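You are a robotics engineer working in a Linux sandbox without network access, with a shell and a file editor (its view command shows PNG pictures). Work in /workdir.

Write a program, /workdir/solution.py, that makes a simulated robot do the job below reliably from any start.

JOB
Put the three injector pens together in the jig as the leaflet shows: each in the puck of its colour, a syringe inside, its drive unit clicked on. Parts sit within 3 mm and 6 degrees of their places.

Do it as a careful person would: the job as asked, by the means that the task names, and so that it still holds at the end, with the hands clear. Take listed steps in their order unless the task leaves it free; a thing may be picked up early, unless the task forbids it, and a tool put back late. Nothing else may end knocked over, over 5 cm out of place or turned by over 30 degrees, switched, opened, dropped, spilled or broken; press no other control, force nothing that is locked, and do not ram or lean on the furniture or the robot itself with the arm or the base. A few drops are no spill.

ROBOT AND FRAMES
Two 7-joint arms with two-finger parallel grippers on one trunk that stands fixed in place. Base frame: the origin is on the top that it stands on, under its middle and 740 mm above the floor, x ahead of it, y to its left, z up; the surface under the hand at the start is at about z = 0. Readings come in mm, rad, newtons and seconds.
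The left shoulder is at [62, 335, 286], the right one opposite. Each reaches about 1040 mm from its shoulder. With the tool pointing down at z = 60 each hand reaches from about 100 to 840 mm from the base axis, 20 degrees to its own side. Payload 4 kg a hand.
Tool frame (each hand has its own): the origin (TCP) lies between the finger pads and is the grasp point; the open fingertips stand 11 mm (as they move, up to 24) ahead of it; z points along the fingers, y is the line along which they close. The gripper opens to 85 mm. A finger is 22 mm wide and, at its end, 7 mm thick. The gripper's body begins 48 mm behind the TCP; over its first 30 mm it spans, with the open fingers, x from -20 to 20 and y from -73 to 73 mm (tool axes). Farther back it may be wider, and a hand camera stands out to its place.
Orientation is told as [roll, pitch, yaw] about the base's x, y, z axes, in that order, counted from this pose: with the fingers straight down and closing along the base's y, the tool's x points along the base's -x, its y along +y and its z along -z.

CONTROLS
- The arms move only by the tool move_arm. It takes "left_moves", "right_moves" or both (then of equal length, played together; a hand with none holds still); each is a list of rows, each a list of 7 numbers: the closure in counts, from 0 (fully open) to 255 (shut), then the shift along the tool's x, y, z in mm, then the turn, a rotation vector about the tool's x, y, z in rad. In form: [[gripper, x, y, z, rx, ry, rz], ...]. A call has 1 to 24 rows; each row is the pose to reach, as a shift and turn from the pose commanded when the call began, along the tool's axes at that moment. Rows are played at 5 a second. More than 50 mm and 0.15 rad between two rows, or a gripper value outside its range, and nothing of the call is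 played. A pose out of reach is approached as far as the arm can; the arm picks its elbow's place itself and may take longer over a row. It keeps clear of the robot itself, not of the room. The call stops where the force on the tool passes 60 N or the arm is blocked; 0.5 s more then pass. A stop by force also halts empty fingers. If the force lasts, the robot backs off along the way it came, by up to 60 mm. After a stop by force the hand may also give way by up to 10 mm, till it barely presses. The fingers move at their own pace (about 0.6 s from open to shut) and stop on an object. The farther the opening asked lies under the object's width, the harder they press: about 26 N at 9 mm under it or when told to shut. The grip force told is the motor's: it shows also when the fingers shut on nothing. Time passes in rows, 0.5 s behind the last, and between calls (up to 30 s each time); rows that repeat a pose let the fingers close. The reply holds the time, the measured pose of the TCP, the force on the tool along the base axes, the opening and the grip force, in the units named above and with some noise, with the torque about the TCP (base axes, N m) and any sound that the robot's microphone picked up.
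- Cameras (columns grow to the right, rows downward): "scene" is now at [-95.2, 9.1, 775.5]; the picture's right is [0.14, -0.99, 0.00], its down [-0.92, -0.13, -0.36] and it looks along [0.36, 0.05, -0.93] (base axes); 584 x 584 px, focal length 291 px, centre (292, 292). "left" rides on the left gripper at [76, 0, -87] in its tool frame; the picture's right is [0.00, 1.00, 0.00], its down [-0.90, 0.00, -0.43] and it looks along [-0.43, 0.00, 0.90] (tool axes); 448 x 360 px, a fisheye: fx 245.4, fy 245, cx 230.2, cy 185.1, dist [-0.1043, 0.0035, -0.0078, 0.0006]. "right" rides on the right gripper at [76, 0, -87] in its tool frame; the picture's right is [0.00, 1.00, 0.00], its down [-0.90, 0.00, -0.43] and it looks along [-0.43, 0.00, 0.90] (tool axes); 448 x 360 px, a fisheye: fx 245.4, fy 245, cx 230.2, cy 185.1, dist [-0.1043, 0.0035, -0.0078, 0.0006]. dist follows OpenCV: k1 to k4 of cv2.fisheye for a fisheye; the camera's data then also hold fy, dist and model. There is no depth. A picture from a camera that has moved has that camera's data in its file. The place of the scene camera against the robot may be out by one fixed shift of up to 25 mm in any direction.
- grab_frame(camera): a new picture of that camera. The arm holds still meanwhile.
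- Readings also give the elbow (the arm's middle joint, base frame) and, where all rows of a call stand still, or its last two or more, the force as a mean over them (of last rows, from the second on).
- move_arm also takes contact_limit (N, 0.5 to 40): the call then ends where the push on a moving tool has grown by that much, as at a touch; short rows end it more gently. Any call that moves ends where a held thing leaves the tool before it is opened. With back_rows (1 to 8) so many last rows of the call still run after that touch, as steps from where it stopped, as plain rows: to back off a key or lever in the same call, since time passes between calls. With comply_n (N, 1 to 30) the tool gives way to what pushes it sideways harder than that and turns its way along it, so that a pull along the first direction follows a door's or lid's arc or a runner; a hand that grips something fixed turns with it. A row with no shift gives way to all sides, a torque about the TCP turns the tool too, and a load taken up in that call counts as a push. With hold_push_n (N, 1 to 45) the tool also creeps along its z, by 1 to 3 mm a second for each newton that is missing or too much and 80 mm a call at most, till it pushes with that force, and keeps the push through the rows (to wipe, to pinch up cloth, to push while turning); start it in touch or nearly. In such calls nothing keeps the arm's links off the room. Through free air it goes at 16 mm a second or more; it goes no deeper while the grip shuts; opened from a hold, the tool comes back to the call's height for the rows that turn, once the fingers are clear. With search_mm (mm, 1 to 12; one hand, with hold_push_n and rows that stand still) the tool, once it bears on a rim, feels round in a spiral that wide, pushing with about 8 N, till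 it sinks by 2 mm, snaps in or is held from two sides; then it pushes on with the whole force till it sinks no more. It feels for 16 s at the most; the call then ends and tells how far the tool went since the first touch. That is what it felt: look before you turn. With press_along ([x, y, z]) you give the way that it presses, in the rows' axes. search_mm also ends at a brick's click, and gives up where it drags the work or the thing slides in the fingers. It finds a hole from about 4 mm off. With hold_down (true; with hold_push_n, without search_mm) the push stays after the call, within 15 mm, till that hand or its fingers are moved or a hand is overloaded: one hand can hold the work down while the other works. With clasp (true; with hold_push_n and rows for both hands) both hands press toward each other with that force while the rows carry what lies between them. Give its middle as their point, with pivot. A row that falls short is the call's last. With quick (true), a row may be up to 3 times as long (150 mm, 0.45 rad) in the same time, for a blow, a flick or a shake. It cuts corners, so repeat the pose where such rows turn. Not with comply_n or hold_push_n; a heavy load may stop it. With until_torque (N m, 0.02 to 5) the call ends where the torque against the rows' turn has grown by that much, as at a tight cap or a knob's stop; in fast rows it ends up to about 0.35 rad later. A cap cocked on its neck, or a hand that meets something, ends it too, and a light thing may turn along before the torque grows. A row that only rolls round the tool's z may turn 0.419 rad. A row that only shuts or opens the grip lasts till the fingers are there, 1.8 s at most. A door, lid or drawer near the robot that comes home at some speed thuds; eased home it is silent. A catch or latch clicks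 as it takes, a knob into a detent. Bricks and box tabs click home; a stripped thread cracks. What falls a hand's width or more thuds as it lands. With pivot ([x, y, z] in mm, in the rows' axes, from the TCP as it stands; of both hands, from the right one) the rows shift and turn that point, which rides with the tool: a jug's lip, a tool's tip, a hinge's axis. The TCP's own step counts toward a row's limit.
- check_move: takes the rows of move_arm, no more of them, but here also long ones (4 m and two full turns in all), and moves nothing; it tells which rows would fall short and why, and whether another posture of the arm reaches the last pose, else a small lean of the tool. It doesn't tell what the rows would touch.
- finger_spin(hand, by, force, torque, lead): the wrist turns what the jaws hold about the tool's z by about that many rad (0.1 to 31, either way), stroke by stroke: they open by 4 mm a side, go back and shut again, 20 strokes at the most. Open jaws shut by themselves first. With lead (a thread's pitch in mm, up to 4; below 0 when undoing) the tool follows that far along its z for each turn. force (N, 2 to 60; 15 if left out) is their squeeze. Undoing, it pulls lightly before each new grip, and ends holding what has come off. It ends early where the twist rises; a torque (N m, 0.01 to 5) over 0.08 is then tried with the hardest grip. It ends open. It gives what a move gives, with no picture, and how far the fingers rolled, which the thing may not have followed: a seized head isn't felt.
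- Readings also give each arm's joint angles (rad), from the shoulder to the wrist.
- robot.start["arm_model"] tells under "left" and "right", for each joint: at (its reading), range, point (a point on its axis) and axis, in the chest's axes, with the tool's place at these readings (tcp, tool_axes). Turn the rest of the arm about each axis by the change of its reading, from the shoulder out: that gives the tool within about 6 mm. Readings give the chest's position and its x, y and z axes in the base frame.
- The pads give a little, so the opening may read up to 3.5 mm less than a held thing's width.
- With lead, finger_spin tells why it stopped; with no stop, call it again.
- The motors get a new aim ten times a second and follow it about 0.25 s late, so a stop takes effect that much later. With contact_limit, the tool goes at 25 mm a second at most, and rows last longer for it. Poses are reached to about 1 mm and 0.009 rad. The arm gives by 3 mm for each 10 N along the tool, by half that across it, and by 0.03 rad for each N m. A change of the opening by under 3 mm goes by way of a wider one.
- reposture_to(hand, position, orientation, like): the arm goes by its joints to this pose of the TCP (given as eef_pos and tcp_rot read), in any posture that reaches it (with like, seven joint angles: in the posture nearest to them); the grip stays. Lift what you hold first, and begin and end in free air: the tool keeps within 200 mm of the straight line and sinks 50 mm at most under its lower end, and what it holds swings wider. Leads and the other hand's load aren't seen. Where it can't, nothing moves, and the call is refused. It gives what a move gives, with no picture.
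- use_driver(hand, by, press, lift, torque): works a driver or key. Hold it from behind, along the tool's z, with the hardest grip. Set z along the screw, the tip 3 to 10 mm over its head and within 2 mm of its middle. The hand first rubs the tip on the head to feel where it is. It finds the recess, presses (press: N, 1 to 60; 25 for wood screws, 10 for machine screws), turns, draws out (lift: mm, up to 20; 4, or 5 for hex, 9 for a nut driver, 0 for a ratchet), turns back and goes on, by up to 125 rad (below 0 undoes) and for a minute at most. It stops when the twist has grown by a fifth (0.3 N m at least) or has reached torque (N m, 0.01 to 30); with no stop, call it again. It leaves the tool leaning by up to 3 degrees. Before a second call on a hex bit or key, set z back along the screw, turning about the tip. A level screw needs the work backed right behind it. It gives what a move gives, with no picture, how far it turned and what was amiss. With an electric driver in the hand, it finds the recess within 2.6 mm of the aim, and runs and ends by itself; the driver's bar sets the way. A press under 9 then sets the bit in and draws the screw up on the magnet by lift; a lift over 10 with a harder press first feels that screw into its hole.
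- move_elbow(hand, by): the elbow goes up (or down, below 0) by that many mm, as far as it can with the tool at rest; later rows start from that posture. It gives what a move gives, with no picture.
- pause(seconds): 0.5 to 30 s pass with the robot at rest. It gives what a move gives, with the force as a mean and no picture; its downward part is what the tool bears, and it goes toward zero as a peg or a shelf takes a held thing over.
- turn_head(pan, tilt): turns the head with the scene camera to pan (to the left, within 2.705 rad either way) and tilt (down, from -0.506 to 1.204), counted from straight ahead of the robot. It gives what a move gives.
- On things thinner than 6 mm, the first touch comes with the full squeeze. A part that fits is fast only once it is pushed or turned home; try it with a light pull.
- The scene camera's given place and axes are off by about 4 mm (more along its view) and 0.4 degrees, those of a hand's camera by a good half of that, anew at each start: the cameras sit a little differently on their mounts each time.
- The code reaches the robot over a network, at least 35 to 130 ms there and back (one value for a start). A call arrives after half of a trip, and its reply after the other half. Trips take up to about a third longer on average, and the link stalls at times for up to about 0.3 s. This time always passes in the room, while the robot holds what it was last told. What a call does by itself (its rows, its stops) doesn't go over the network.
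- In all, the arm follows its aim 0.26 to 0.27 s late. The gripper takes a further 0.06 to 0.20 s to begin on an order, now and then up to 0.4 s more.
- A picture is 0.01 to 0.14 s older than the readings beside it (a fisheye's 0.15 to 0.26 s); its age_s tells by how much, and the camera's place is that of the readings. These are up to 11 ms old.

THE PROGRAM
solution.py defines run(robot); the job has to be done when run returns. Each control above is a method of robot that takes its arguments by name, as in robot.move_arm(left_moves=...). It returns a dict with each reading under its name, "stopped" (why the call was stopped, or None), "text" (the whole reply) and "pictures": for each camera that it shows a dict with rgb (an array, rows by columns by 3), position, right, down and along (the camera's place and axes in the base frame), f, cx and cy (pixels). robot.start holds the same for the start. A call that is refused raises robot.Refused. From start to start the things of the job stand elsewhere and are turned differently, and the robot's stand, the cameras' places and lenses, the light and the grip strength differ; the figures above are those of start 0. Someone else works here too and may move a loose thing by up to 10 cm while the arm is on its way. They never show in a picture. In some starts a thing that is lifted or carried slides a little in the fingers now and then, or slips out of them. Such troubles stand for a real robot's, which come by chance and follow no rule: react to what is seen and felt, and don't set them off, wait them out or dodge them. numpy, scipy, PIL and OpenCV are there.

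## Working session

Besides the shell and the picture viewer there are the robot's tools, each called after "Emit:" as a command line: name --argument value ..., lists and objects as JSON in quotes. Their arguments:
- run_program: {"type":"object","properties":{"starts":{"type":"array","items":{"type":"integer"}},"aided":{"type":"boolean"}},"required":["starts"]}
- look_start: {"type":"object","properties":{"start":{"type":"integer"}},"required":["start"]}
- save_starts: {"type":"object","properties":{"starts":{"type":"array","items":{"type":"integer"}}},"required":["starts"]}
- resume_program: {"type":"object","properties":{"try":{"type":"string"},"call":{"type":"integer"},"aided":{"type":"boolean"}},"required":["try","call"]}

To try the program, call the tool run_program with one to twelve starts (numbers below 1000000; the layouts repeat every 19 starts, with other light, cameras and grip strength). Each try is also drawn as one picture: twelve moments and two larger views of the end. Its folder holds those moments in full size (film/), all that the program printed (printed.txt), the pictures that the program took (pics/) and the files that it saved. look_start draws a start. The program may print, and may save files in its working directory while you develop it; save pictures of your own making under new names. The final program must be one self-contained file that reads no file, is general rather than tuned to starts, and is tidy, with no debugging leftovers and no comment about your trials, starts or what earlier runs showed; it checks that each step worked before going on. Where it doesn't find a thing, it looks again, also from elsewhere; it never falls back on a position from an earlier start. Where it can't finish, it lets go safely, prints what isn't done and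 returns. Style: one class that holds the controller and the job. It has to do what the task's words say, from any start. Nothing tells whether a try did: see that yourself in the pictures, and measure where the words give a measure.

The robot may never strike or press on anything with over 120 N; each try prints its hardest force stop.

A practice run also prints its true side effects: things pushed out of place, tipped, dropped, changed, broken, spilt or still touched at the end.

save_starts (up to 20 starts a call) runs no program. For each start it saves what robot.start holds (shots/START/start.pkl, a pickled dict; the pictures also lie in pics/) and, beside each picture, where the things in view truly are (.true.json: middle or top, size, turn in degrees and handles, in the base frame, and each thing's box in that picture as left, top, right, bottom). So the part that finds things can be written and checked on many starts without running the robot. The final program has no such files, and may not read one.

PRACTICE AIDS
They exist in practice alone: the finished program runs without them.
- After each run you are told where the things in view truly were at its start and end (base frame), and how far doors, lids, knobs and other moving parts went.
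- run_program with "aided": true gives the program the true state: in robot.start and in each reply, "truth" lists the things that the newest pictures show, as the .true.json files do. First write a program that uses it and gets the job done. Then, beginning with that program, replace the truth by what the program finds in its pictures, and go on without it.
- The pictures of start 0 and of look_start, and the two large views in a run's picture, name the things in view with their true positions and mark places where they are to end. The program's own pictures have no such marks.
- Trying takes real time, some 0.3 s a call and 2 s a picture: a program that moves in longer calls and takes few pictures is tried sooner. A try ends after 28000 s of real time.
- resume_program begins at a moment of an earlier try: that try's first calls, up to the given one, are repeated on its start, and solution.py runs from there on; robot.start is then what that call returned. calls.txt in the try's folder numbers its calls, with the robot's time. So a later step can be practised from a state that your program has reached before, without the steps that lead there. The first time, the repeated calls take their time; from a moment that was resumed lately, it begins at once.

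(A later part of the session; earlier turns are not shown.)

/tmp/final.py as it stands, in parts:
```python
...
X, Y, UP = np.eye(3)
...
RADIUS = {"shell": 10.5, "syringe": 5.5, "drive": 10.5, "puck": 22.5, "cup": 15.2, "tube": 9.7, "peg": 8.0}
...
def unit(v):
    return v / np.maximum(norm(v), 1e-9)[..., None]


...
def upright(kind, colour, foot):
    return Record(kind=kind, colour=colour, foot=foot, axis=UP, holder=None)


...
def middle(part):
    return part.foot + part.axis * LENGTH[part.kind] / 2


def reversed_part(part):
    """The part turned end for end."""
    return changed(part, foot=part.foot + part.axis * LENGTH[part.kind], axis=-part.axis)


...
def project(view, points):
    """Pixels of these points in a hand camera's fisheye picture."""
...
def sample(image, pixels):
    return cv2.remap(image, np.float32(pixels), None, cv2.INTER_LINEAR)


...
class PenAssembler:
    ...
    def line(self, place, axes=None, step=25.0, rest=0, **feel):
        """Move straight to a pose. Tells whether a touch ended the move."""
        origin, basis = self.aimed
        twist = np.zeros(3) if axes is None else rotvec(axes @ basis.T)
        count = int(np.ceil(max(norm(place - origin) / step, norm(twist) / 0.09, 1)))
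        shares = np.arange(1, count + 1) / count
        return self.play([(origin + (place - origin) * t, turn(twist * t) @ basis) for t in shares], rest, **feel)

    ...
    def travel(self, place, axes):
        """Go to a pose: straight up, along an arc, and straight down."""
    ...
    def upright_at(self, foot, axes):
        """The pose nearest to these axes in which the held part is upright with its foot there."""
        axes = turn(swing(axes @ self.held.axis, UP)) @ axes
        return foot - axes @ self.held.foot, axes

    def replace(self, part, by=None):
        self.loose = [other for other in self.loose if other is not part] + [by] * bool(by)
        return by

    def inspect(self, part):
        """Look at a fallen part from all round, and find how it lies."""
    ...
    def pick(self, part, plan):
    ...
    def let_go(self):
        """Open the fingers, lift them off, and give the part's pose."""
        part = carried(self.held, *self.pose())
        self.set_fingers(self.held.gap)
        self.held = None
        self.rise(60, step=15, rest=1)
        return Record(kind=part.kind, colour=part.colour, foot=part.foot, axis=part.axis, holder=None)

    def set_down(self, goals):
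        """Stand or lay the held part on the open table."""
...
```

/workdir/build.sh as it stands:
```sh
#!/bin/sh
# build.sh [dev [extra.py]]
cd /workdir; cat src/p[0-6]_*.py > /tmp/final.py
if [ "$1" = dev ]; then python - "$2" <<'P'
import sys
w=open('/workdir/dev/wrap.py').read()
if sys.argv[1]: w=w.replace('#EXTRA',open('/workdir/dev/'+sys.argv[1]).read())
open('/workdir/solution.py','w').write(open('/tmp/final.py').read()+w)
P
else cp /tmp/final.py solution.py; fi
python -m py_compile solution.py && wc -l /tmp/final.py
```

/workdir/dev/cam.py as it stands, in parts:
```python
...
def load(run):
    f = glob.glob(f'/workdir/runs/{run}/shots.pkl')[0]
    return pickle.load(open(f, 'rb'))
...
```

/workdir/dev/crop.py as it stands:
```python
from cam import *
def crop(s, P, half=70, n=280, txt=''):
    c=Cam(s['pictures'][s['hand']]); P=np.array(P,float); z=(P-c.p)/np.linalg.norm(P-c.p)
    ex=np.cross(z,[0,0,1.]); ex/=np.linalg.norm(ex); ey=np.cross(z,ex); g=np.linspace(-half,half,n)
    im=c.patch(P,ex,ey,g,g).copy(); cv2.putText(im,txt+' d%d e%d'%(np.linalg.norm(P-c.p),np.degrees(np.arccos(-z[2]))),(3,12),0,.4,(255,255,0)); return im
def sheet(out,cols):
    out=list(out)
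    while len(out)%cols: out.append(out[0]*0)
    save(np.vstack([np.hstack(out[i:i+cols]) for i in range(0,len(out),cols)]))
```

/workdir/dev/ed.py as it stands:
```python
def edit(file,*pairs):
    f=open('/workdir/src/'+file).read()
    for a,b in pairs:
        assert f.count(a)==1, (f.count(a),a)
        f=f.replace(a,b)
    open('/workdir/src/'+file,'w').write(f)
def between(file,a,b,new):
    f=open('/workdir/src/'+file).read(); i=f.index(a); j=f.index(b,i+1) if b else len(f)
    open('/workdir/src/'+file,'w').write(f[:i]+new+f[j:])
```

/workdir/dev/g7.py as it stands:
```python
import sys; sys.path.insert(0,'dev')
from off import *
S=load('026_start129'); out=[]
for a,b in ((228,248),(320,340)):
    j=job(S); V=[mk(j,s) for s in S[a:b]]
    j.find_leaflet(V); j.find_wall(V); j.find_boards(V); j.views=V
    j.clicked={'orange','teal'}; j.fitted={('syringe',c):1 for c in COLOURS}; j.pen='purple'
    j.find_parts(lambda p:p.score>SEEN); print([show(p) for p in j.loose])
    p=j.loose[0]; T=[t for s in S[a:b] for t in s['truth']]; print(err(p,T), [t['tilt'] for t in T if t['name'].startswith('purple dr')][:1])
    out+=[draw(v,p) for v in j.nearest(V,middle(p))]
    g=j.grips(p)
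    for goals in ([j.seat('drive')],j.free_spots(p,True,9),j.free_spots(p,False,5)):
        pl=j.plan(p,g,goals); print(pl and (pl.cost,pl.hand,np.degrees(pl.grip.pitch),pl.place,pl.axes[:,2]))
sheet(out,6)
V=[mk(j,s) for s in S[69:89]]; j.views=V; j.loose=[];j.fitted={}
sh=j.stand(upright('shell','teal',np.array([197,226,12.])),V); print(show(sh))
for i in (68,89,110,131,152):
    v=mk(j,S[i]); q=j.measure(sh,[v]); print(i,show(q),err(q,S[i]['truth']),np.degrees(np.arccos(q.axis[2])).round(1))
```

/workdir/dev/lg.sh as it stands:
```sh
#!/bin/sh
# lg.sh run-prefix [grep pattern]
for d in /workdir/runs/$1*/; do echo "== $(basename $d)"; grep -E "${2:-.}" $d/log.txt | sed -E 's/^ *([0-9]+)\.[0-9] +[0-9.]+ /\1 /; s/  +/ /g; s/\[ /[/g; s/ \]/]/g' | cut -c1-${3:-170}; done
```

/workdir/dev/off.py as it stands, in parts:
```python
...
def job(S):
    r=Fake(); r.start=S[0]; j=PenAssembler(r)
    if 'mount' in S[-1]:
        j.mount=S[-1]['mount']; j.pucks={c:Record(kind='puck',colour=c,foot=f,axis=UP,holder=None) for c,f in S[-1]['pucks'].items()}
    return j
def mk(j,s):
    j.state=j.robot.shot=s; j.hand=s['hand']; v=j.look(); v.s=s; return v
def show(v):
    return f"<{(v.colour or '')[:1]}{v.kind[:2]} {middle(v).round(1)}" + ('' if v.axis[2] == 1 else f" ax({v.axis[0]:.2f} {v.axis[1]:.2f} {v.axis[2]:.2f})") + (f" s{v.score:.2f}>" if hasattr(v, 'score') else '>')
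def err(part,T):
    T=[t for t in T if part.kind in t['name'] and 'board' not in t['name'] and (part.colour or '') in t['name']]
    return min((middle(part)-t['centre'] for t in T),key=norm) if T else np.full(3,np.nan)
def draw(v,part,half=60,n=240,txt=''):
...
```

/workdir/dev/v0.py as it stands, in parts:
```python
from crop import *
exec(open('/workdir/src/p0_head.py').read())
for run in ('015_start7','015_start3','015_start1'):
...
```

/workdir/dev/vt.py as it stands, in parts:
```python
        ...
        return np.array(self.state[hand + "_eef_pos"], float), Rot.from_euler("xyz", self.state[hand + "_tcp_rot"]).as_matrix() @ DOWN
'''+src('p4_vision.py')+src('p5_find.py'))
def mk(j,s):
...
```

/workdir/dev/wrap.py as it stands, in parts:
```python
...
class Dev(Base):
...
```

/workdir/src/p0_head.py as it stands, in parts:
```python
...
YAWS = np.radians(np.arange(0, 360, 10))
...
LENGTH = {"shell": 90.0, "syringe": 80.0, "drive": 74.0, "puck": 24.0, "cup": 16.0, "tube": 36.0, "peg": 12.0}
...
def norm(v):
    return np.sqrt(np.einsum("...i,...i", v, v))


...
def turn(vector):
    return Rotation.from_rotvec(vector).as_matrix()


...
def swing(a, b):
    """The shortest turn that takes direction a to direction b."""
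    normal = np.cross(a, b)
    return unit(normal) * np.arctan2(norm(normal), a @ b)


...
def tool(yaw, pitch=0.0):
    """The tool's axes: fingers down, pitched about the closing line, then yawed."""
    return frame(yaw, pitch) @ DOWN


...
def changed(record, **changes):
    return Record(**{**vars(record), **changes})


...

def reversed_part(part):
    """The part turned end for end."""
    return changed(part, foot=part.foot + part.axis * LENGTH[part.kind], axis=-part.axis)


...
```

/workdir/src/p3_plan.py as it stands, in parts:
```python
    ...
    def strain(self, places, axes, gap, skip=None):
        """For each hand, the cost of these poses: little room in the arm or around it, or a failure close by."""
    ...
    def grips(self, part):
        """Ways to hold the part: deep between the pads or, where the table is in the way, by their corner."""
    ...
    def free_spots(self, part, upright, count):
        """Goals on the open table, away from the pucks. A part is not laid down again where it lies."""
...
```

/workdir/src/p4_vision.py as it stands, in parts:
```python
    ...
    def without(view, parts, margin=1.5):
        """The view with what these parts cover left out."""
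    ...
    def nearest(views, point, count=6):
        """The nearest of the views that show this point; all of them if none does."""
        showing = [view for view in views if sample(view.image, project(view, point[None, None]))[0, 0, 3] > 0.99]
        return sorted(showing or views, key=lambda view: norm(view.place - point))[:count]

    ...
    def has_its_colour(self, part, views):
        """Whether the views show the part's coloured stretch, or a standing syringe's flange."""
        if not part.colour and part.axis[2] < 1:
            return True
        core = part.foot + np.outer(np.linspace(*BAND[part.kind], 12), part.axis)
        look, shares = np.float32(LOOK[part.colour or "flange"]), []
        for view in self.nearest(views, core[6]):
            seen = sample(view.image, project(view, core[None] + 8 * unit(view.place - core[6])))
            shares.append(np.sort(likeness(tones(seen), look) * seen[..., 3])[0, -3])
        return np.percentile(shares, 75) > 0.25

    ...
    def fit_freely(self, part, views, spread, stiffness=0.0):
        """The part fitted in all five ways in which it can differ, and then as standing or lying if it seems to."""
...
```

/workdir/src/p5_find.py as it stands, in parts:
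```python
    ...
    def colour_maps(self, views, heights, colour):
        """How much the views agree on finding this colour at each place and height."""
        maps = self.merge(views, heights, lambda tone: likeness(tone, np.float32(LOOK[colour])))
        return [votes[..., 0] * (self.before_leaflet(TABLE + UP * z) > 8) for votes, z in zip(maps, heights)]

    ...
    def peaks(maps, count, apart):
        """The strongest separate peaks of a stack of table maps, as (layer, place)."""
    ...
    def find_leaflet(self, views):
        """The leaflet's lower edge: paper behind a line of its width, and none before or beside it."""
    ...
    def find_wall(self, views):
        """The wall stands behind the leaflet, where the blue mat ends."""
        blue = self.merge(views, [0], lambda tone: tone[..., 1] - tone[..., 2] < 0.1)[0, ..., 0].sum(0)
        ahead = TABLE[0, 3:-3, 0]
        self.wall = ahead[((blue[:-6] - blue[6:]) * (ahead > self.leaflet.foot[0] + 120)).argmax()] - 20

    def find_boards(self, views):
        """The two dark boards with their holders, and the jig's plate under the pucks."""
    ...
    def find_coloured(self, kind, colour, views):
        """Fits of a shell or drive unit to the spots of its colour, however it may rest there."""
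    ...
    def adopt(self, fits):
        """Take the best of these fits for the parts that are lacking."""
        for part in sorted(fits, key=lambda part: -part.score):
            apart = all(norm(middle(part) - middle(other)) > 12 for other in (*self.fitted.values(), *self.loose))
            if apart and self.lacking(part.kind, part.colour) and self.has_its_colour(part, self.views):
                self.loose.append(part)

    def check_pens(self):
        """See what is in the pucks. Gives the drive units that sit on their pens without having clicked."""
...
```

View /tmp/a.png

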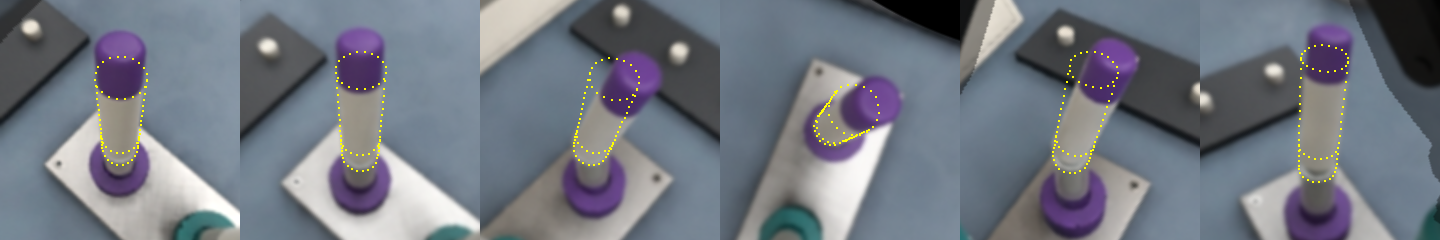

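```bash
cd /workdir && cat > dev/g8.py <<'E'
import sys; sys.path.insert(0,'dev')
from off import *
S=load('026_start129'); j=job(S)
V=[mk(j,s) for s in S[320:340]]
j.find_leaflet(V); j.find_wall(V); j.find_boards(V); j.views=V
T=[t for s in S[320:340] for t in s['truth'] if t['name'].startswith('purple dr')]; print(T[0])
p=reversed_part(upright('drive','purple',np.array(T[0]['centre'])-37*UP)); q=j.fit_freely(p,V,2.5); print(show(q),err(q,T), j.has_its_colour(q,V), q.foot+q.axis*74)
sheet([draw(v,q) for v in j.nearest(V,middle(p))],6)
heights = (11, 22, 38, 64, 75)
j.clicked={'orange','teal'};j.check_pens()
W=[j.without(view, [*j.pucks.values(), *j.fitted.values()]) for view in V]
maps = [cv2.GaussianBlur(votes, (0, 0), 2) for votes in j.colour_maps(W, heights, 'purple')]
print(j.peaks(maps,6,20)); print([show(f) for f in j.find_coloured('drive','purple',W)])
E
python dev/g8.py
```

```text
{'name': 'purple drive unit', 'centre': [208.0, -121.0, 37.0], 'size': [21.0, 21.0, 74.0], 'yaw': -163.0, 'tilt': 180, 'foot_top_z': [0.0, 74.0]}
<pdr [ 207.7 -120.1   39.5] ax(0.01 0.02 -1.00) s0.30> [-0.3  0.9  2.5] False [ 207.9 -119.4    2.5]
[(np.int64(4), array([ 450., -195.,    0.])), (np.int64(3), array([437.5, -57.5,   0. ])), (np.int64(0), array([ 497.5, -257.5,    0. ])), (np.int64(0), array([ 210. , -112.5,    0. ])), (np.int64(0), array([ 520., -250.,    0.])), (np.int64(4), array([ 440. , -177.5,    0. ]))]
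['<pdr [ 207.8 -120.    39.4] ax(0.01 0.02 -1.00) s0.31>', '<pdr [ 245.6 -120.9    7.1] ax(-1.00 0.04 0.07) s0.27>']
```

View /tmp/a.png

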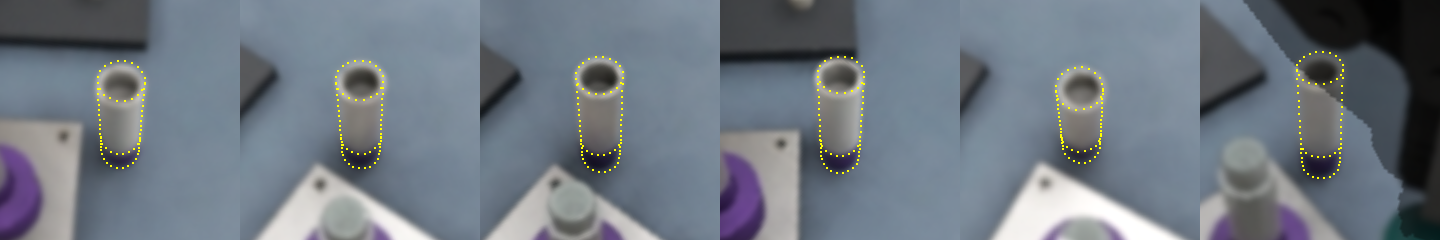

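```bash
cd /workdir && cat > /tmp/e.py <<'E'
import sys; sys.path.insert(0,'dev')
from ed import *
edit('p4_vision.py',('''            seen = sample(view.image, project(view, core[None] + 8 * unit(view.place - core[6])))
''','''            facing = unit(np.cross(part.axis, np.cross(view.place - core[6], part.axis)))
            seen = sample(view.image, project(view, np.vstack([core, core + RADIUS[part.kind] * facing])[None]))
'''))
E
python /tmp/e.py; python dev/g7.py
```

```text
['<pdr [262.2 -90.  129.5] ax(-0.23 -0.19 0.95) s0.44>']
[0.2 1.  0.5] [17]
(np.float64(1.1052959589730664), 'left', np.float64(0.0), array([255.7, -95.4, 156.1]), array([ 0.2,  0.2, -1. ]))
(np.float64(1.1804253847020785), 'left', np.float64(0.0), array([255.7, -95.4, 156.1]), array([ 0.2,  0.2, -1. ]))
(np.float64(2.3580866647962977), 'left', np.float64(0.0), array([255.7, -95.4, 156.1]), array([ 0.2,  0.2, -1. ]))
['<pdr [ 207.8 -120.    39.4] ax(0.01 0.02 -1.00) s0.31>']
[-0.2  1.   2.4] [180]
None
None
(np.float64(5.381884635434863), 'right', np.float64(130.0), array([ 202.6, -104.6,   33.8]), array([ 0.3, -0.7, -0.7]))
<tsh [195.8 227.3  57. ] s0.35>
68 <tsh [196.3 225.1  57. ] ax(-0.07 0.08 0.99) s0.45> [-1.7 -0.9 -1. ] 5.9
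89 <tsh [195.3 226.7  57. ] ax(-0.07 0.06 1.00) s0.36> [-2.7  0.7 -1. ] 5.3
110 <tsh [197.2 225.6  57. ] ax(-0.06 0.06 1.00) s0.46> [-0.8 -0.4 -1. ] 4.9
131 <tsh [196.5 224.9  57. ] ax(-0.06 0.08 0.99) s0.44> [-1.5 -1.1 -1. ] 5.9
152 <tsh [195.3 226.6  57. ] ax(-0.06 0.06 1.00) s0.36> [-2.7  0.6 -1. ] 5.2
```

```bash
cd /workdir && for r in 132 136; do dev/lg.sh 026_start$r 'DROP <sy|MISHAP.*syr|PICK <sy.*ax|RAKE|inspect.*<sy|set_down.*<sy|rake|find_parts.*<sy' 200 | head -24; done; dev/lg.sh 026_start131 'DROP|MISHAP|PICK|RAKE|set_down|thud' 150 | head -50
```

```text
== 026_start132
670 r DROP <sy [321.4 37.7 184.9] ax(-0.01 0.00 1.00) s0.44>
672 r MISHAP fit ('syringe',) purple RuntimeError('dropped on purpose') ['fit', 'line_up', 'view_of_rim', 'travel', 'travel', 'play']
716 r find_parts 5 4 <sy [423. -31.4 6.] ax(-0.02 -1.00 0.03) s0.37>
716 r find_parts 5 4 <sy [422.5 -31.1 6.] ax(-0.03 -1.00 0.03) s0.39>
760 r find_parts 5 4 <sy [423.3 -30.4 6.] ax(-0.01 -1.00 0.03) s0.38>
790 r inspect #114 <sy [423.3 -30.4 6.] ax(-0.01 -1.00 0.03) s0.38> <sy [423.3 -30.8 6.] ax(-0.01 -1.00 0.03) s0.38> err[0.3 1.2 -0.] tilt 88/88
790 r RAKE <sy [423.3 -30.8 6.] ax(-0.01 -1.00 0.03) s0.38> left [-27.5 47.6 0.] gap 7 cost 8.7 pitch 90 contact [0. 0. 28.6] s 52 lean 30
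833 l rake purple -> <sy [395.8 17.8 6.] ax(-0.02 -1.00 0.03) s0.37>
855 l inspect #119 <sy [395.8 17.8 6.] ax(-0.02 -1.00 0.03) s0.37> <sy [422.9 -31.6 6.] ax(-0.02 1.00 0.03) s0.28> err[0.9 -3.6 -0.] tilt 88/88
855 l RAKE <sy [422.9 -31.6 6.] ax(-0.02 1.00 0.03) s0.28> left [-27.5 -47.6 0.] gap 7 cost 6.9 pitch -90 contact [-0. 0. 28.6] s 52 lean 30
882 l rake purple -> <sy [395.2 -77.8 6.] ax(-0.02 1.00 0.03) s0.27>
903 l MISHAP fit ('syringe',) purple RuntimeError('the syringe is not where it seemed to be') ['fit', 'fetch', 'advance', 'inspect', 'inspect']
1013 r find_parts 5 4 <sy [416.1 -39.4 6.] ax(-0.08 -1.00 0.03) s0.31>
1053 r find_parts 5 4 <sy [416.2 -40. 6.] ax(-0.07 -1.00 0.03) s0.30>
1084 r inspect #150 <sy [416.2 -40. 6.] ax(-0.07 -1.00 0.03) s0.30> <sy [415.8 -39.9 6.] ax(-0.05 -1.00 0.03) s0.32> err[-0.2 1.1 -0.] tilt 88/88
1084 r RAKE <sy [415.8 -39.9 6.] ax(-0.05 -1.00 0.03) s0.32> right [-26. -15. 0.] gap 7 cost 3.7 pitch -115 contact [10.7 0. 29.2] s 52 lean 29
1111 r rake purple -> <sy [390.5 -56.1 6.] ax(-0.07 -1.00 0.03) s0.31>
1135 r MISHAP fit ('syringe',) purple RuntimeError('the syringe is not where it seemed to be') ['fit', 'fetch', 'advance', 'inspect', 'inspect']
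1254 l find_parts 5 4 <sy [402.2 -48.2 6.] ax(-0.13 -0.99 0.03) s0.30>
1295 l find_parts 5 4 <sy [402.7 -48. 6.] ax(-0.10 -0.99 0.03) s0.30>
1329 l inspect #181 <sy [402.7 -48. 6.] ax(-0.10 -0.99 0.03) s0.30> <sy [402. -48. 6.] ax(-0.12 -0.99 0.03) s0.31> err[-0. 2. -0.] tilt 88/88
1329 l PICK <sy [402. -48. 6.] ax(-0.12 -0.99 0.03) s0.31> left gap 25 cost 12.5 pitch 52 contact [7.8 0. 20.5] s 50 lean 36
== 026_start136
326 r find_parts 0 9 <osh [326.4 188.5 15.8] ax(0.41 -0.87 -0.26) s0.37> <sy [330.3 170.8 21.2] ax(0.19 -0.87 -0.46) s0.43>
326 r find_parts 0 9 <osh [326.2 188.8 15.3] ax(0.41 -0.87 -0.27) s0.36> <sy [319.9 200.8 29.2] ax(-0.39 0.91 -0.14) s0.43>
376 r find_parts 0 9 <osh [326.4 187.7 16.7] ax(0.41 -0.89 -0.21) s0.39> <sy [321.7 205.5 14.6] ax(-0.40 0.86 0.31) s0.39>
639 r MISHAP fit ('syringe',) orange RuntimeError('the syringe is not where it seemed to be') ['fit', 'fetch', 'advance', 'inspect', 'inspect']
829 l DROP <sy [321.3 -1.6 207.5] ax(-0.00 0.00 1.00) s0.41>
831 l MISHAP fit ('syringe',) teal RuntimeError('dropped on purpose') ['fit', 'line_up', 'view_of_rim', 'travel', 'travel', 'play']
== 026_start131
125 l PICK <osh [284.6 250. 57.] s0.39> left gap 41 cost 1.0 pitch -15 contact [0. 0. 5.] s 60 lean 15
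176 l PICK <tsh [216.1 267.8 57.] s0.35> left gap 41 cost 1.6 pitch -30 contact [0. 0. 5.] s 60 lean 30
208 l PICK <psh [352.1 232.9 57.] s0.40> left gap 41 cost 0.8 pitch -15 contact [0. 0. 5.] s 60 lean 15
224 l DROP <psh [338.5 -53.8 163.7] ax(-0.00 0.00 1.00) s0.40>
226 l MISHAP fit ('shell',) purple RuntimeError('dropped on purpose') ['fit', 'line_up', 'view_of_rim', 'travel', 'travel', 'play']
348 l PICK <psh [158.2 -53.9 10.5] ax(-0.20 -0.98 0.00) s0.40> right gap 35 cost 3.0 pitch -110 contact [4.4 0. 16.5] s 50 lean 20
394 r >> heard: thud
394 r MISHAP fit ('shell',) purple RuntimeError('stopped in row 12 (right hand): the held thing left the tool; the commanded pose is now the measured 
557 l PICK <psh [121.8 39.9 10.5] ax(-0.37 0.93 0.00) s0.40> left gap 35 cost 6.9 pitch -110 contact [4.4 0. 16.5] s 36 lean 20
590 l >> heard: thud
590 l MISHAP fit ('shell',) purple RuntimeError('stopped in row 11 (left hand): the held thing left the tool; the commanded pose is now the measured o
762 r PICK <psh [191.2 -56.5 10.5] ax(0.67 -0.74 0.00) s0.40> right gap 35 cost 6.8 pitch 52 contact [5.1 0. 16.8] s 50 lean 38
813 r set_down purple -> <psh [430.9 379.9 45.] s0.36>
813 r PICK <psh [430.9 379.9 45.] s0.36> left gap 41 cost 3.3 pitch 0 contact [0. 0. 5.] s 60 lean 0
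859 l PICK <sy [234. 335.2 52.] s0.43> left gap 35 cost 1.6 pitch -30 contact [0. 0. 7.] s 79 lean 30
895 l PICK <sy [301.7 317.3 52.] s0.39> left gap 35 cost 0.9 pitch -15 contact [0. 0. 7.] s 79 lean 15
925 l PICK <sy [369.5 300.5 52.] s0.46> left gap 35 cost 0.4 pitch 0 contact [0. 0. 7.] s 79 lean 0
939 l DROP <sy [387.7 46.8 190.7] ax(0.00 0.00 1.00) s0.46>
940 l >> heard: thud
940 l MISHAP fit ('syringe',) purple RuntimeError('dropped on purpose') ['fit', 'line_up', 'view_of_rim', 'travel', 'travel', 'play']
1058 l RAKE <sy [471.3 -79.5 6.] ax(0.13 -0.99 0.03) s0.35> right [-26. 15. 0.] gap 7 cost 5.8 pitch -115 contact [10.7 0. 29.2] s 52 lean 40
1121 r PICK <sy [466.1 -77.8 6.] ax(0.07 -1.00 0.03) s0.27> right gap 18 cost 16.3 pitch 42 contact [8.5 0. 22.] s 50 lean 47
1173 r PICK <odr [372.1 -161.7 37.] s0.40> right gap 41 cost 0.4 pitch 0 contact [0. 0. 5.] s 60 lean 0
1212 r PICK <tdr [418. 79.9 37.] s0.47> right gap 41 cost 0.0 pitch 0 contact [0. 0. 5.] s 60 lean 0
1248 r PICK <pdr [322.7 -314.4 37.] s0.40> right gap 41 cost 0.8 pitch -15 contact [0. 0. 5.] s 60 lean 15
1263 r DROP <pdr [333.1 -107.9 198.2] ax(-0.01 -0.00 1.00) s0.40>
1264 r >> heard: thud
1264 r MISHAP fit ('drive',) purple RuntimeError('dropped on purpose') ['fit', 'line_up', 'view_of_rim', 'travel', 'travel', 'play']
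1375 r PICK <pdr [302.4 -324.6 10.5] ax(0.22 -0.98 0.00) s0.44> right gap 35 cost 6.2 pitch 52 contact [5.1 0. 16.8] s 50 lean 38
1429 r set_down purple -> <pdr [176. 155.2 37.] s0.38>
1429 r PICK <pdr [176. 155.2 37.] s0.38> right gap 41 cost 1.3 pitch 0 contact [0. 0. 5.] s 60 lean 0
1448 r >> heard: thud
1448 r MISHAP fit ('drive',) purple RuntimeError('stopped in row 15 (right hand): the held thing left the tool; the commanded pose is now the measured
1622 l PICK <pdr [226.1 -23.4 10.5] ax(-0.42 -0.91 0.00) s0.47> left gap 35 cost 6.1 pitch 52 contact [5.1 0. 16.8] s 50 lean 38
1667 l set_down purple -> <pdr [296.3 -341. 37.] s0.36>
1667 l PICK <pdr [296.3 -341. 37.] s0.36> left gap 41 cost 1.7 pitch -15 contact [0. 0. 5.] s 60 lean 15
```

```bash
cd /workdir && cat > /tmp/e.py <<'E'
import sys; sys.path.insert(0,'dev')
from ed import *
edit('p0_head.py',('''def reversed_part(part):''','''def overlap(part, other):
    """Whether the middle of one part would reach into the other."""
    offset = middle(part) - other.foot
    nearest = np.clip(offset @ other.axis, 0, LENGTH[other.kind]) * other.axis
    return norm(offset - nearest) < RADIUS[part.kind] + RADIUS[other.kind] - 4


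def reversed_part(part):'''))
edit('p5_find.py',('apart = all(norm(middle(part) - middle(other)) > 12 for other in (*self.fitted.values(), *self.loose))','apart = not any(overlap(part, other) for other in (*self.fitted.values(), *self.loose))'))
E
python /tmp/e.py; cat > dev/x_odd.py <<'E'
_room = Dev.make_room
def make_room(s):
    if not hasattr(s, 'inv'):
        s.inv = 1
        part = max((p for p in s.loose if p.kind == 'drive' and p.axis[2] == 1), key=lambda p: min(norm(p.foot - q.foot) for q in s.loose if q is not p))
        goals = s.free_spots(part, False, 5); plan = s.plan(part, s.grips(part), goals); s.pick(part, plan); part = s.set_down(goals); part = s.inspect(part)
        plan = s.plan(part, [g for g in s.grips(part) if g.pitch > 2.2 and (g.contact - g.foot) @ g.axis < 40]); s.pick(part, plan)
        turns = tool(YAWS) @ turn(swing(s.held.axis, UP)); best = None
        for g in s.free_spots(part, True, 9):
            places = g.place + 74 * UP - turns @ s.held.foot; c = s.strain(places, turns, s.held.gap)[s.hand]
            if best is None or c.min() < best[0]: best = c.min(), places[c.argmin()], turns[c.argmin()]
        s.travel(best[1] + 40 * UP, best[2]); s.line(best[1] - 10 * UP, step=2, contact_limit=2); s.let_go()
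        raise RuntimeError('inverted on purpose')
    return _room(s)
Dev.make_room = make_room
_on = Dev.put_drive_on
def put_drive_on(s, centre, axes):
    if s.pen == 'teal' and not hasattr(s, 'cock'):
        s.cock = 1; _, axes = s.upright_at(centre, axes); axes = turn(0.2 * Y) @ axes
        s.line(centre + 103 * UP - axes @ s.held.foot, axes, step=5, rest=2); s.let_go()
        raise RuntimeError('cocked on purpose')
    return _on(s, centre, axes)
Dev.put_drive_on = put_drive_on
_reach = Dev.reach_for
def reach_for(s, part, plan, *a):
    if part.kind == 'shell' and part.colour == 'purple' and not hasattr(s, 'moved'):
        s.moved = 1; shift = np.array([25., -40, 0]); part = s.replace(part, changed(part, foot=part.foot + shift)); plan.place = plan.place + shift
    return _reach(s, part, plan, *a)
Dev.reach_for = reach_for
E
./build.sh dev x_odd.py
```

```text
1544 /tmp/final.py
```

Emit:
run_program --starts '[152,153,154,158]' --aided true

```text
start 152: the program crashed; ended at 197 s after 90 calls; force stops 0; side effects: none; picture: runs/027_start152/film.png
truly, at the start (base frame, mm): orange pen shell middle [286.0, 232.0, 57.0], turned 111.0 degrees; filled pen syringe middle [326.0, 322.0, 52.0], turned 111.0 degrees; teal pen shell middle [221.0, 206.0, 57.0], turned 111.0 degrees; filled pen syringe middle [261.0, 297.0, 52.0], turned 111.0 degrees; purple pen shell middle [351.0, 257.0, 57.0], turned 111.0 degrees; filled pen syringe middle [196.0, 272.0, 52.0], turned 111.0 degrees; orange drive unit middle [151.0, -21.0, 37.0], turned 106.0 degrees; teal drive unit middle [251.0, -147.0, 37.0], turned 139.0 degrees; purple drive unit middle [302.0, -97.0, 47.0], turned 151.0 degrees; leaflet middle [530.0, -4.0, 133.0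], turned -92.0 degrees; drive unit board middle [300.0, -230.0, 12.0], turned -90.0 degrees; shell board middle [274.0, 264.0, 24.0], turned -69.0 degrees
truly, at the end (base frame, mm): orange pen shell middle [286.0, 232.0, 57.0], turned 111.0 degrees; filled pen syringe middle [326.0, 322.0, 52.0], turned 111.0 degrees; teal pen shell middle [221.0, 206.0, 57.0], turned 111.0 degrees; filled pen syringe middle [261.0, 297.0, 52.0], turned 111.0 degrees; purple pen shell middle [351.0, 257.0, 57.0], turned 111.0 degrees; filled pen syringe middle [196.0, 272.0, 52.0], turned 111.0 degrees; orange drive unit middle [389.0, 133.0, 11.0], turned 160.0 degrees; teal drive unit middle [251.0, -147.0, 37.0], turned 139.0 degrees; purple drive unit middle [302.0, -97.0, 47.0], turned 151.0 degrees; leaflet middle [530.0, -4.0, 133.0], turned -92.0 degrees; shell board middle [274.0, 264.0, 24.0], turned -69.0 degrees; spacer sleeve middle [260.0, -795.0, 35.0], turned 90.0 degrees; spacer sleeve middle [205.0, -795.0, 35.0], turned 90.0 degrees; spacer sleeve middle [260.0, -855.0, 35.0], turned 90.0 degrees; drive unit board middle [300.0, -230.0, 12.0], turned -90.0 degrees; spacer sleeve middle [205.0, -855.0, 35.0], turned 90.0 degrees
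Traceback (most recent call last):
  File "solution.py", line 1648, in run
    try: j.assemble()
         ~~~~~~~~~~^^
  File "solution.py", line 1527, in assemble
    self.persist(self.make_room, tries=3)
    ~~~~~~~~~~~~^^^^^^^^^^^^^^^^^^^^^^^^^
  File "solution.py", line 1610, in persist
    return Base.persist(s, step2, *a, **k)
           ~~~~~~~~~~~~^^^^^^^^^^^^^^^^^^^
  File "solution.py", line 1491, in persist
    step(*arguments)
    ~~~~^^^^^^^^^^^^
  File "solution.py", line 1608, in step2
    try: return step(*a)
                ~~~~^^^^
  File "solution.py", line 1622, in make_room
    plan = s.plan(part, [g for g in s.grips(part) if g.pitch > 2.2 and (g.contact - g.foot) @ g.axis < 40]); s.pick(part, plan)
                                                                                                             ~~~~~~^^^^^^^^^^^^
  File "solution.py", line 1229, in pick
    part, grip = self.reach_for(part, plan), plan.grip
                 ~~~~~~~~~~~~~~^^^^^^^^^^^^
  File "solution.py", line 1643, in reach_for
    return _reach(s, part, plan, *a)
  File "solution.py", line 1594, in reach_for
    g = plan.grip; s.log('RAKE' if a else 'PICK', part, plan.hand, getattr(plan, 'shift', ''), f'gap {g.gap:.0f}', f'cost {plan.cost:.1f} pitch {np.degrees(g.pitch):.0f} contact {g.contact} s {(g.contact - g.foot) @ g.axis:.0f} lean {np.degrees(np.arccos(min(1,-plan.axes[2,2]))):.0f}')
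        ^^^^^^^^^
AttributeError: 'NoneType' object has no attribute 'grip'

start 153: the program crashed; ended at 184 s after 83 calls; force stops 0; side effects: none; picture: runs/027_start153/film.png
truly, at the start (base frame, mm): orange pen shell middle [315.0, 181.0, 57.0], turned 118.0 degrees; filled pen syringe middle [344.0, 276.0, 52.0], turned 118.0 degrees; teal pen shell middle [253.0, 148.0, 57.0], turned 118.0 degrees; filled pen syringe middle [282.0, 243.0, 52.0], turned 118.0 degrees; purple pen shell middle [377.0, 214.0, 57.0], turned 118.0 degrees; filled pen syringe middle [220.0, 210.0, 52.0], turned 118.0 degrees; orange drive unit middle [484.0, -145.0, 37.0], turned -103.0 degrees; teal drive unit middle [375.0, -91.0, 47.0], turned 9.0 degrees; purple drive unit middle [303.0, -204.0, 37.0], turned -112.0 degrees; leaflet middle [627.0, -55.0, 133.0], turned -88.0 degrees; shell board middle [298.0, 212.0, 24.0], turned -62.0 degrees; drive unit board middle [400.0, -280.0, 12.0], turned -90.0 degrees
truly, at the end (base frame, mm): orange pen shell middle [315.0, 181.0, 57.0], turned 118.0 degrees; filled pen syringe middle [344.0, 276.0, 52.0], turned 118.0 degrees; teal pen shell middle [253.0, 148.0, 57.0], turned 118.0 degrees; filled pen syringe middle [282.0, 243.0, 52.0], turned 118.0 degrees; purple pen shell middle [377.0, 214.0, 57.0], turned 118.0 degrees; filled pen syringe middle [220.0, 210.0, 52.0], turned 118.0 degrees; orange drive unit middle [484.0, -145.0, 37.0], turned -103.0 degrees; teal drive unit middle [375.0, -91.0, 47.0], turned 9.0 degrees; purple drive unit middle [150.0, -106.0, 11.0], turned -60.0 degrees; drive unit board middle [400.0, -280.0, 12.0], turned -90.0 degrees; spacer sleeve middle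 [360.0, -845.0, 35.0], turned 90.0 degrees; shell board middle [298.0, 212.0, 24.0], turned -62.0 degrees; spacer sleeve middle [305.0, -845.0, 35.0], turned 90.0 degrees; spacer sleeve middle [360.0, -905.0, 35.0], turned 90.0 degrees; spacer sleeve middle [305.0, -905.0, 35.0], turned 90.0 degrees; spacer board middle [250.0, -875.0, 16.0], turned -90.0 degrees
Traceback (most recent call last):
  File "solution.py", line 1648, in run
    try: j.assemble()
         ~~~~~~~~~~^^
  File "solution.py", line 1527, in assemble
    self.persist(self.make_room, tries=3)
    ~~~~~~~~~~~~^^^^^^^^^^^^^^^^^^^^^^^^^
  File "solution.py", line 1610, in persist
    return Base.persist(s, step2, *a, **k)
           ~~~~~~~~~~~~^^^^^^^^^^^^^^^^^^^
  File "solution.py", line 1491, in persist
    step(*arguments)
    ~~~~^^^^^^^^^^^^
  File "solution.py", line 1608, in step2
    try: return step(*a)
                ~~~~^^^^
  File "solution.py", line 1622, in make_room
    plan = s.plan(part, [g for g in s.grips(part) if g.pitch > 2.2 and (g.contact - g.foot) @ g.axis < 40]); s.pick(part, plan)
                                                                                                             ~~~~~~^^^^^^^^^^^^
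  File "solution.py", line 1229, in pick
    part, grip = self.reach_for(part, plan), plan.grip
                 ~~~~~~~~~~~~~~^^^^^^^^^^^^
  File "solution.py", line 1643, in reach_for
    return _reach(s, part, plan, *a)
  File "solution.py", line 1594, in reach_for
    g = plan.grip; s.log('RAKE' if a else 'PICK', part, plan.hand, getattr(plan, 'shift', ''), f'gap {g.gap:.0f}', f'cost {plan.cost:.1f} pitch {np.degrees(g.pitch):.0f} contact {g.contact} s {(g.contact - g.foot) @ g.axis:.0f} lean {np.degrees(np.arccos(min(1,-plan.axes[2,2]))):.0f}')
        ^^^^^^^^^
AttributeError: 'NoneType' object has no attribute 'grip'

start 154: the program crashed; ended at 209 s after 90 calls; force stops 0; side effects: none; picture: runs/027_start154/film.png
truly, at the start (base frame, mm): orange pen shell middle [307.0, 147.0, 57.0], turned 59.0 degrees; filled pen syringe middle [403.0, 172.0, 52.0], turned 59.0 degrees; teal pen shell middle [246.0, 183.0, 57.0], turned 59.0 degrees; filled pen syringe middle [342.0, 208.0, 52.0], turned 59.0 degrees; purple pen shell middle [367.0, 112.0, 57.0], turned 59.0 degrees; filled pen syringe middle [282.0, 243.0, 52.0], turned 59.0 degrees; orange drive unit middle [228.0, -122.0, 37.0], turned 8.0 degrees; teal drive unit middle [405.0, -147.0, 37.0], turned -5.0 degrees; purple drive unit middle [388.0, -232.0, 37.0], turned -154.0 degrees; leaflet middle [575.0, -108.0, 133.0], turned -89.0 degrees; drive unit board middle [350.0, -330.0, 12.0], turned -90.0 degrees; shell board middle [324.0, 177.0, 24.0], turned -121.0 degrees
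truly, at the end (base frame, mm): orange pen shell middle [307.0, 147.0, 57.0], turned 59.0 degrees; filled pen syringe middle [403.0, 172.0, 52.0], turned 59.0 degrees; teal pen shell middle [246.0, 183.0, 57.0], turned 59.0 degrees; filled pen syringe middle [342.0, 208.0, 52.0], turned 59.0 degrees; purple pen shell middle [367.0, 112.0, 57.0], turned 59.0 degrees; filled pen syringe middle [282.0, 243.0, 52.0], turned 59.0 degrees; orange drive unit middle [160.0, 136.0, 11.0], turned -1.0 degrees; teal drive unit middle [405.0, -147.0, 37.0], turned -5.0 degrees; purple drive unit middle [388.0, -232.0, 37.0], turned -154.0 degrees; shell board middle [324.0, 177.0, 24.0], turned -121.0 degrees; test vial middle [355.0, 703.0, 39.0], turned 90.0 degrees; test vial middle [420.0, 703.0, 39.0], turned 90.0 degrees; test vial middle [290.0, 703.0, 39.0], turned 90.0 degrees; test vial middle [355.0, 765.0, 39.0], turned 90.0 degrees; test vial middle [420.0, 765.0, 39.0], turned 90.0 degrees; test vial middle [290.0, 765.0, 39.0], turned 90.0 degrees
Traceback (most recent call last):
  File "solution.py", line 1648, in run
    try: j.assemble()
         ~~~~~~~~~~^^
  File "solution.py", line 1527, in assemble
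    self.persist(self.make_room, tries=3)
    ~~~~~~~~~~~~^^^^^^^^^^^^^^^^^^^^^^^^^
  File "solution.py", line 1610, in persist
    return Base.persist(s, step2, *a, **k)
           ~~~~~~~~~~~~^^^^^^^^^^^^^^^^^^^
  File "solution.py", line 1491, in persist
    step(*arguments)
    ~~~~^^^^^^^^^^^^
  File "solution.py", line 1608, in step2
    try: return step(*a)
                ~~~~^^^^
  File "solution.py", line 1622, in make_room
    plan = s.plan(part, [g for g in s.grips(part) if g.pitch > 2.2 and (g.contact - g.foot) @ g.axis < 40]); s.pick(part, plan)
                                                                                                             ~~~~~~^^^^^^^^^^^^
  File "solution.py", line 1229, in pick
    part, grip = self.reach_for(part, plan), plan.grip
                 ~~~~~~~~~~~~~~^^^^^^^^^^^^
  File "solution.py", line 1643, in reach_for
    return _reach(s, part, plan, *a)
  File "solution.py", line 1594, in reach_for
    g = plan.grip; s.log('RAKE' if a else 'PICK', part, plan.hand, getattr(plan, 'shift', ''), f'gap {g.gap:.0f}', f'cost {plan.cost:.1f} pitch {np.degrees(g.pitch):.0f} contact {g.contact} s {(g.contact - g.foot) @ g.axis:.0f} lean {np.degrees(np.arccos(min(1,-plan.axes[2,2]))):.0f}')
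        ^^^^^^^^^
AttributeError: 'NoneType' object has no attribute 'grip'

start 158: the program crashed; ended at 206 s after 94 calls; force stops 0; side effects: none; picture: runs/027_start158/film.png
truly, at the start (base frame, mm): orange pen shell middle [280.0, 252.0, 57.0], turned 86.0 degrees; filled pen syringe middle [355.0, 317.0, 52.0], turned 86.0 degrees; teal pen shell middle [210.0, 258.0, 57.0], turned 86.0 degrees; filled pen syringe middle [285.0, 322.0, 52.0], turned 86.0 degrees; purple pen shell middle [349.0, 247.0, 57.0], turned 86.0 degrees; filled pen syringe middle [215.0, 328.0, 52.0], turned 86.0 degrees; orange drive unit middle [293.0, -251.0, 49.0], turned -131.0 degrees; teal drive unit middle [351.0, -248.0, 37.0], turned 115.0 degrees; purple drive unit middle [344.0, 16.0, 37.0], turned 130.0 degrees; leaflet middle [519.0, 100.0, 133.0], turned -86.0 degrees; shell board middle [282.0, 287.0, 24.0], turned -94.0 degrees; drive unit board middle [208.0, -220.0, 12.0], turned -103.0 degrees
truly, at the end (base frame, mm): orange pen shell middle [280.0, 252.0, 57.0], turned 86.0 degrees; filled pen syringe middle [355.0, 317.0, 52.0], turned 86.0 degrees; teal pen shell middle [210.0, 258.0, 57.0], turned 86.0 degrees; filled pen syringe middle [285.0, 322.0, 52.0], turned 86.0 degrees; purple pen shell middle [349.0, 247.0, 57.0], turned 86.0 degrees; filled pen syringe middle [215.0, 328.0, 52.0], turned 86.0 degrees; orange drive unit middle [293.0, -251.0, 49.0], turned -131.0 degrees; teal drive unit middle [351.0, -248.0, 37.0], turned 115.0 degrees; purple drive unit middle [379.0, -99.0, 11.0], turned 102.0 degrees; leaflet middle [519.0, 100.0, 133.0], turned -86.0 degrees; drive unit board middle [208.0, -220.0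, 12.0], turned -103.0 degrees; spacer sleeve middle [260.0, -745.0, 35.0], turned 90.0 degrees; spacer sleeve middle [205.0, -745.0, 35.0], turned 90.0 degrees; spacer sleeve middle [260.0, -805.0, 35.0], turned 90.0 degrees; spacer sleeve middle [205.0, -805.0, 35.0], turned 90.0 degrees; spacer board middle [150.0, -775.0, 16.0], turned -90.0 degrees
Traceback (most recent call last):
  File "solution.py", line 1648, in run
    try: j.assemble()
         ~~~~~~~~~~^^
  File "solution.py", line 1527, in assemble
    self.persist(self.make_room, tries=3)
    ~~~~~~~~~~~~^^^^^^^^^^^^^^^^^^^^^^^^^
  File "solution.py", line 1610, in persist
    return Base.persist(s, step2, *a, **k)
           ~~~~~~~~~~~~^^^^^^^^^^^^^^^^^^^
  File "solution.py", line 1491, in persist
    step(*arguments)
    ~~~~^^^^^^^^^^^^
  File "solution.py", line 1608, in step2
    try: return step(*a)
                ~~~~^^^^
  File "solution.py", line 1622, in make_room
    plan = s.plan(part, [g for g in s.grips(part) if g.pitch > 2.2 and (g.contact - g.foot) @ g.axis < 40]); s.pick(part, plan)
                                                                                                             ~~~~~~^^^^^^^^^^^^
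  File "solution.py", line 1229, in pick
    part, grip = self.reach_for(part, plan), plan.grip
                 ~~~~~~~~~~~~~~^^^^^^^^^^^^
  File "solution.py", line 1643, in reach_for
    return _reach(s, part, plan, *a)
  File "solution.py", line 1594, in reach_for
    g = plan.grip; s.log('RAKE' if a else 'PICK', part, plan.hand, getattr(plan, 'shift', ''), f'gap {g.gap:.0f}', f'cost {plan.cost:.1f} pitch {np.degrees(g.pitch):.0f} contact {g.contact} s {(g.contact - g.foot) @ g.axis:.0f} lean {np.degrees(np.arccos(min(1,-plan.axes[2,2]))):.0f}')
        ^^^^^^^^^
AttributeError: 'NoneType' object has no attribute 'grip'
```

```bash
cd /workdir; ls; cat build.sh; wc -l src/*; cat dev/x_odd.py
```

```text
__pycache__
build.sh
dev
pics
runs
shots
solution.py
src
start0
#!/bin/sh
# build.sh [dev [extra.py]]
cd /workdir; cat src/p[0-6]_*.py > /tmp/final.py
if [ "$1" = dev ]; then python - "$2" <<'P'
import sys
w=open('/workdir/dev/wrap.py').read()
if sys.argv[1]: w=w.replace('#EXTRA',open('/workdir/dev/'+sys.argv[1]).read())
open('/workdir/solution.py','w').write(open('/tmp/final.py').read()+w)
P
else cp /tmp/final.py solution.py; fi
python -m py_compile solution.py && wc -l /tmp/final.py
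  249 src/p0_head.py
   29 src/p1_camera.py
  169 src/p2_motion.py
  217 src/p3_plan.py
  237 src/p4_vision.py
  275 src/p5_find.py
  368 src/p6_job.py
 1544 total
_room = Dev.make_room
def make_room(s):
    if not hasattr(s, 'inv'):
        s.inv = 1
        part = max((p for p in s.loose if p.kind == 'drive' and p.axis[2] == 1), key=lambda p: min(norm(p.foot - q.foot) for q in s.loose if q is not p))
        goals = s.free_spots(part, False, 5); plan = s.plan(part, s.grips(part), goals); s.pick(part, plan); part = s.set_down(goals); part = s.inspect(part)
        plan = s.plan(part, [g for g in s.grips(part) if g.pitch > 2.2 and (g.contact - g.foot) @ g.axis < 40]); s.pick(part, plan)
        turns = tool(YAWS) @ turn(swing(s.held.axis, UP)); best = None
        for g in s.free_spots(part, True, 9):
            places = g.place + 74 * UP - turns @ s.held.foot; c = s.strain(places, turns, s.held.gap)[s.hand]
            if best is None or c.min() < best[0]: best = c.min(), places[c.argmin()], turns[c.argmin()]
        s.travel(best[1] + 40 * UP, best[2]); s.line(best[1] - 10 * UP, step=2, contact_limit=2); s.let_go()
        raise RuntimeError('inverted on purpose')
    return _room(s)
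Dev.make_room = make_room
_on = Dev.put_drive_on
def put_drive_on(s, centre, axes):
    if s.pen == 'teal' and not hasattr(s, 'cock'):
        s.cock = 1; _, axes = s.upright_at(centre, axes); axes = turn(0.2 * Y) @ axes
        s.line(centre + 103 * UP - axes @ s.held.foot, axes, step=5, rest=2); s.let_go()
        raise RuntimeError('cocked on purpose')
    return _on(s, centre, axes)
Dev.put_drive_on = put_drive_on
_reach = Dev.reach_for
def reach_for(s, part, plan, *a):
    if part.kind == 'shell' and part.colour == 'purple' and not hasattr(s, 'moved'):
        s.moved = 1; shift = np.array([25., -40, 0]); part = s.replace(part, changed(part, foot=part.foot + shift)); plan.place = plan.place + shift
    return _reach(s, part, plan, *a)
Dev.reach_for = reach_for
```

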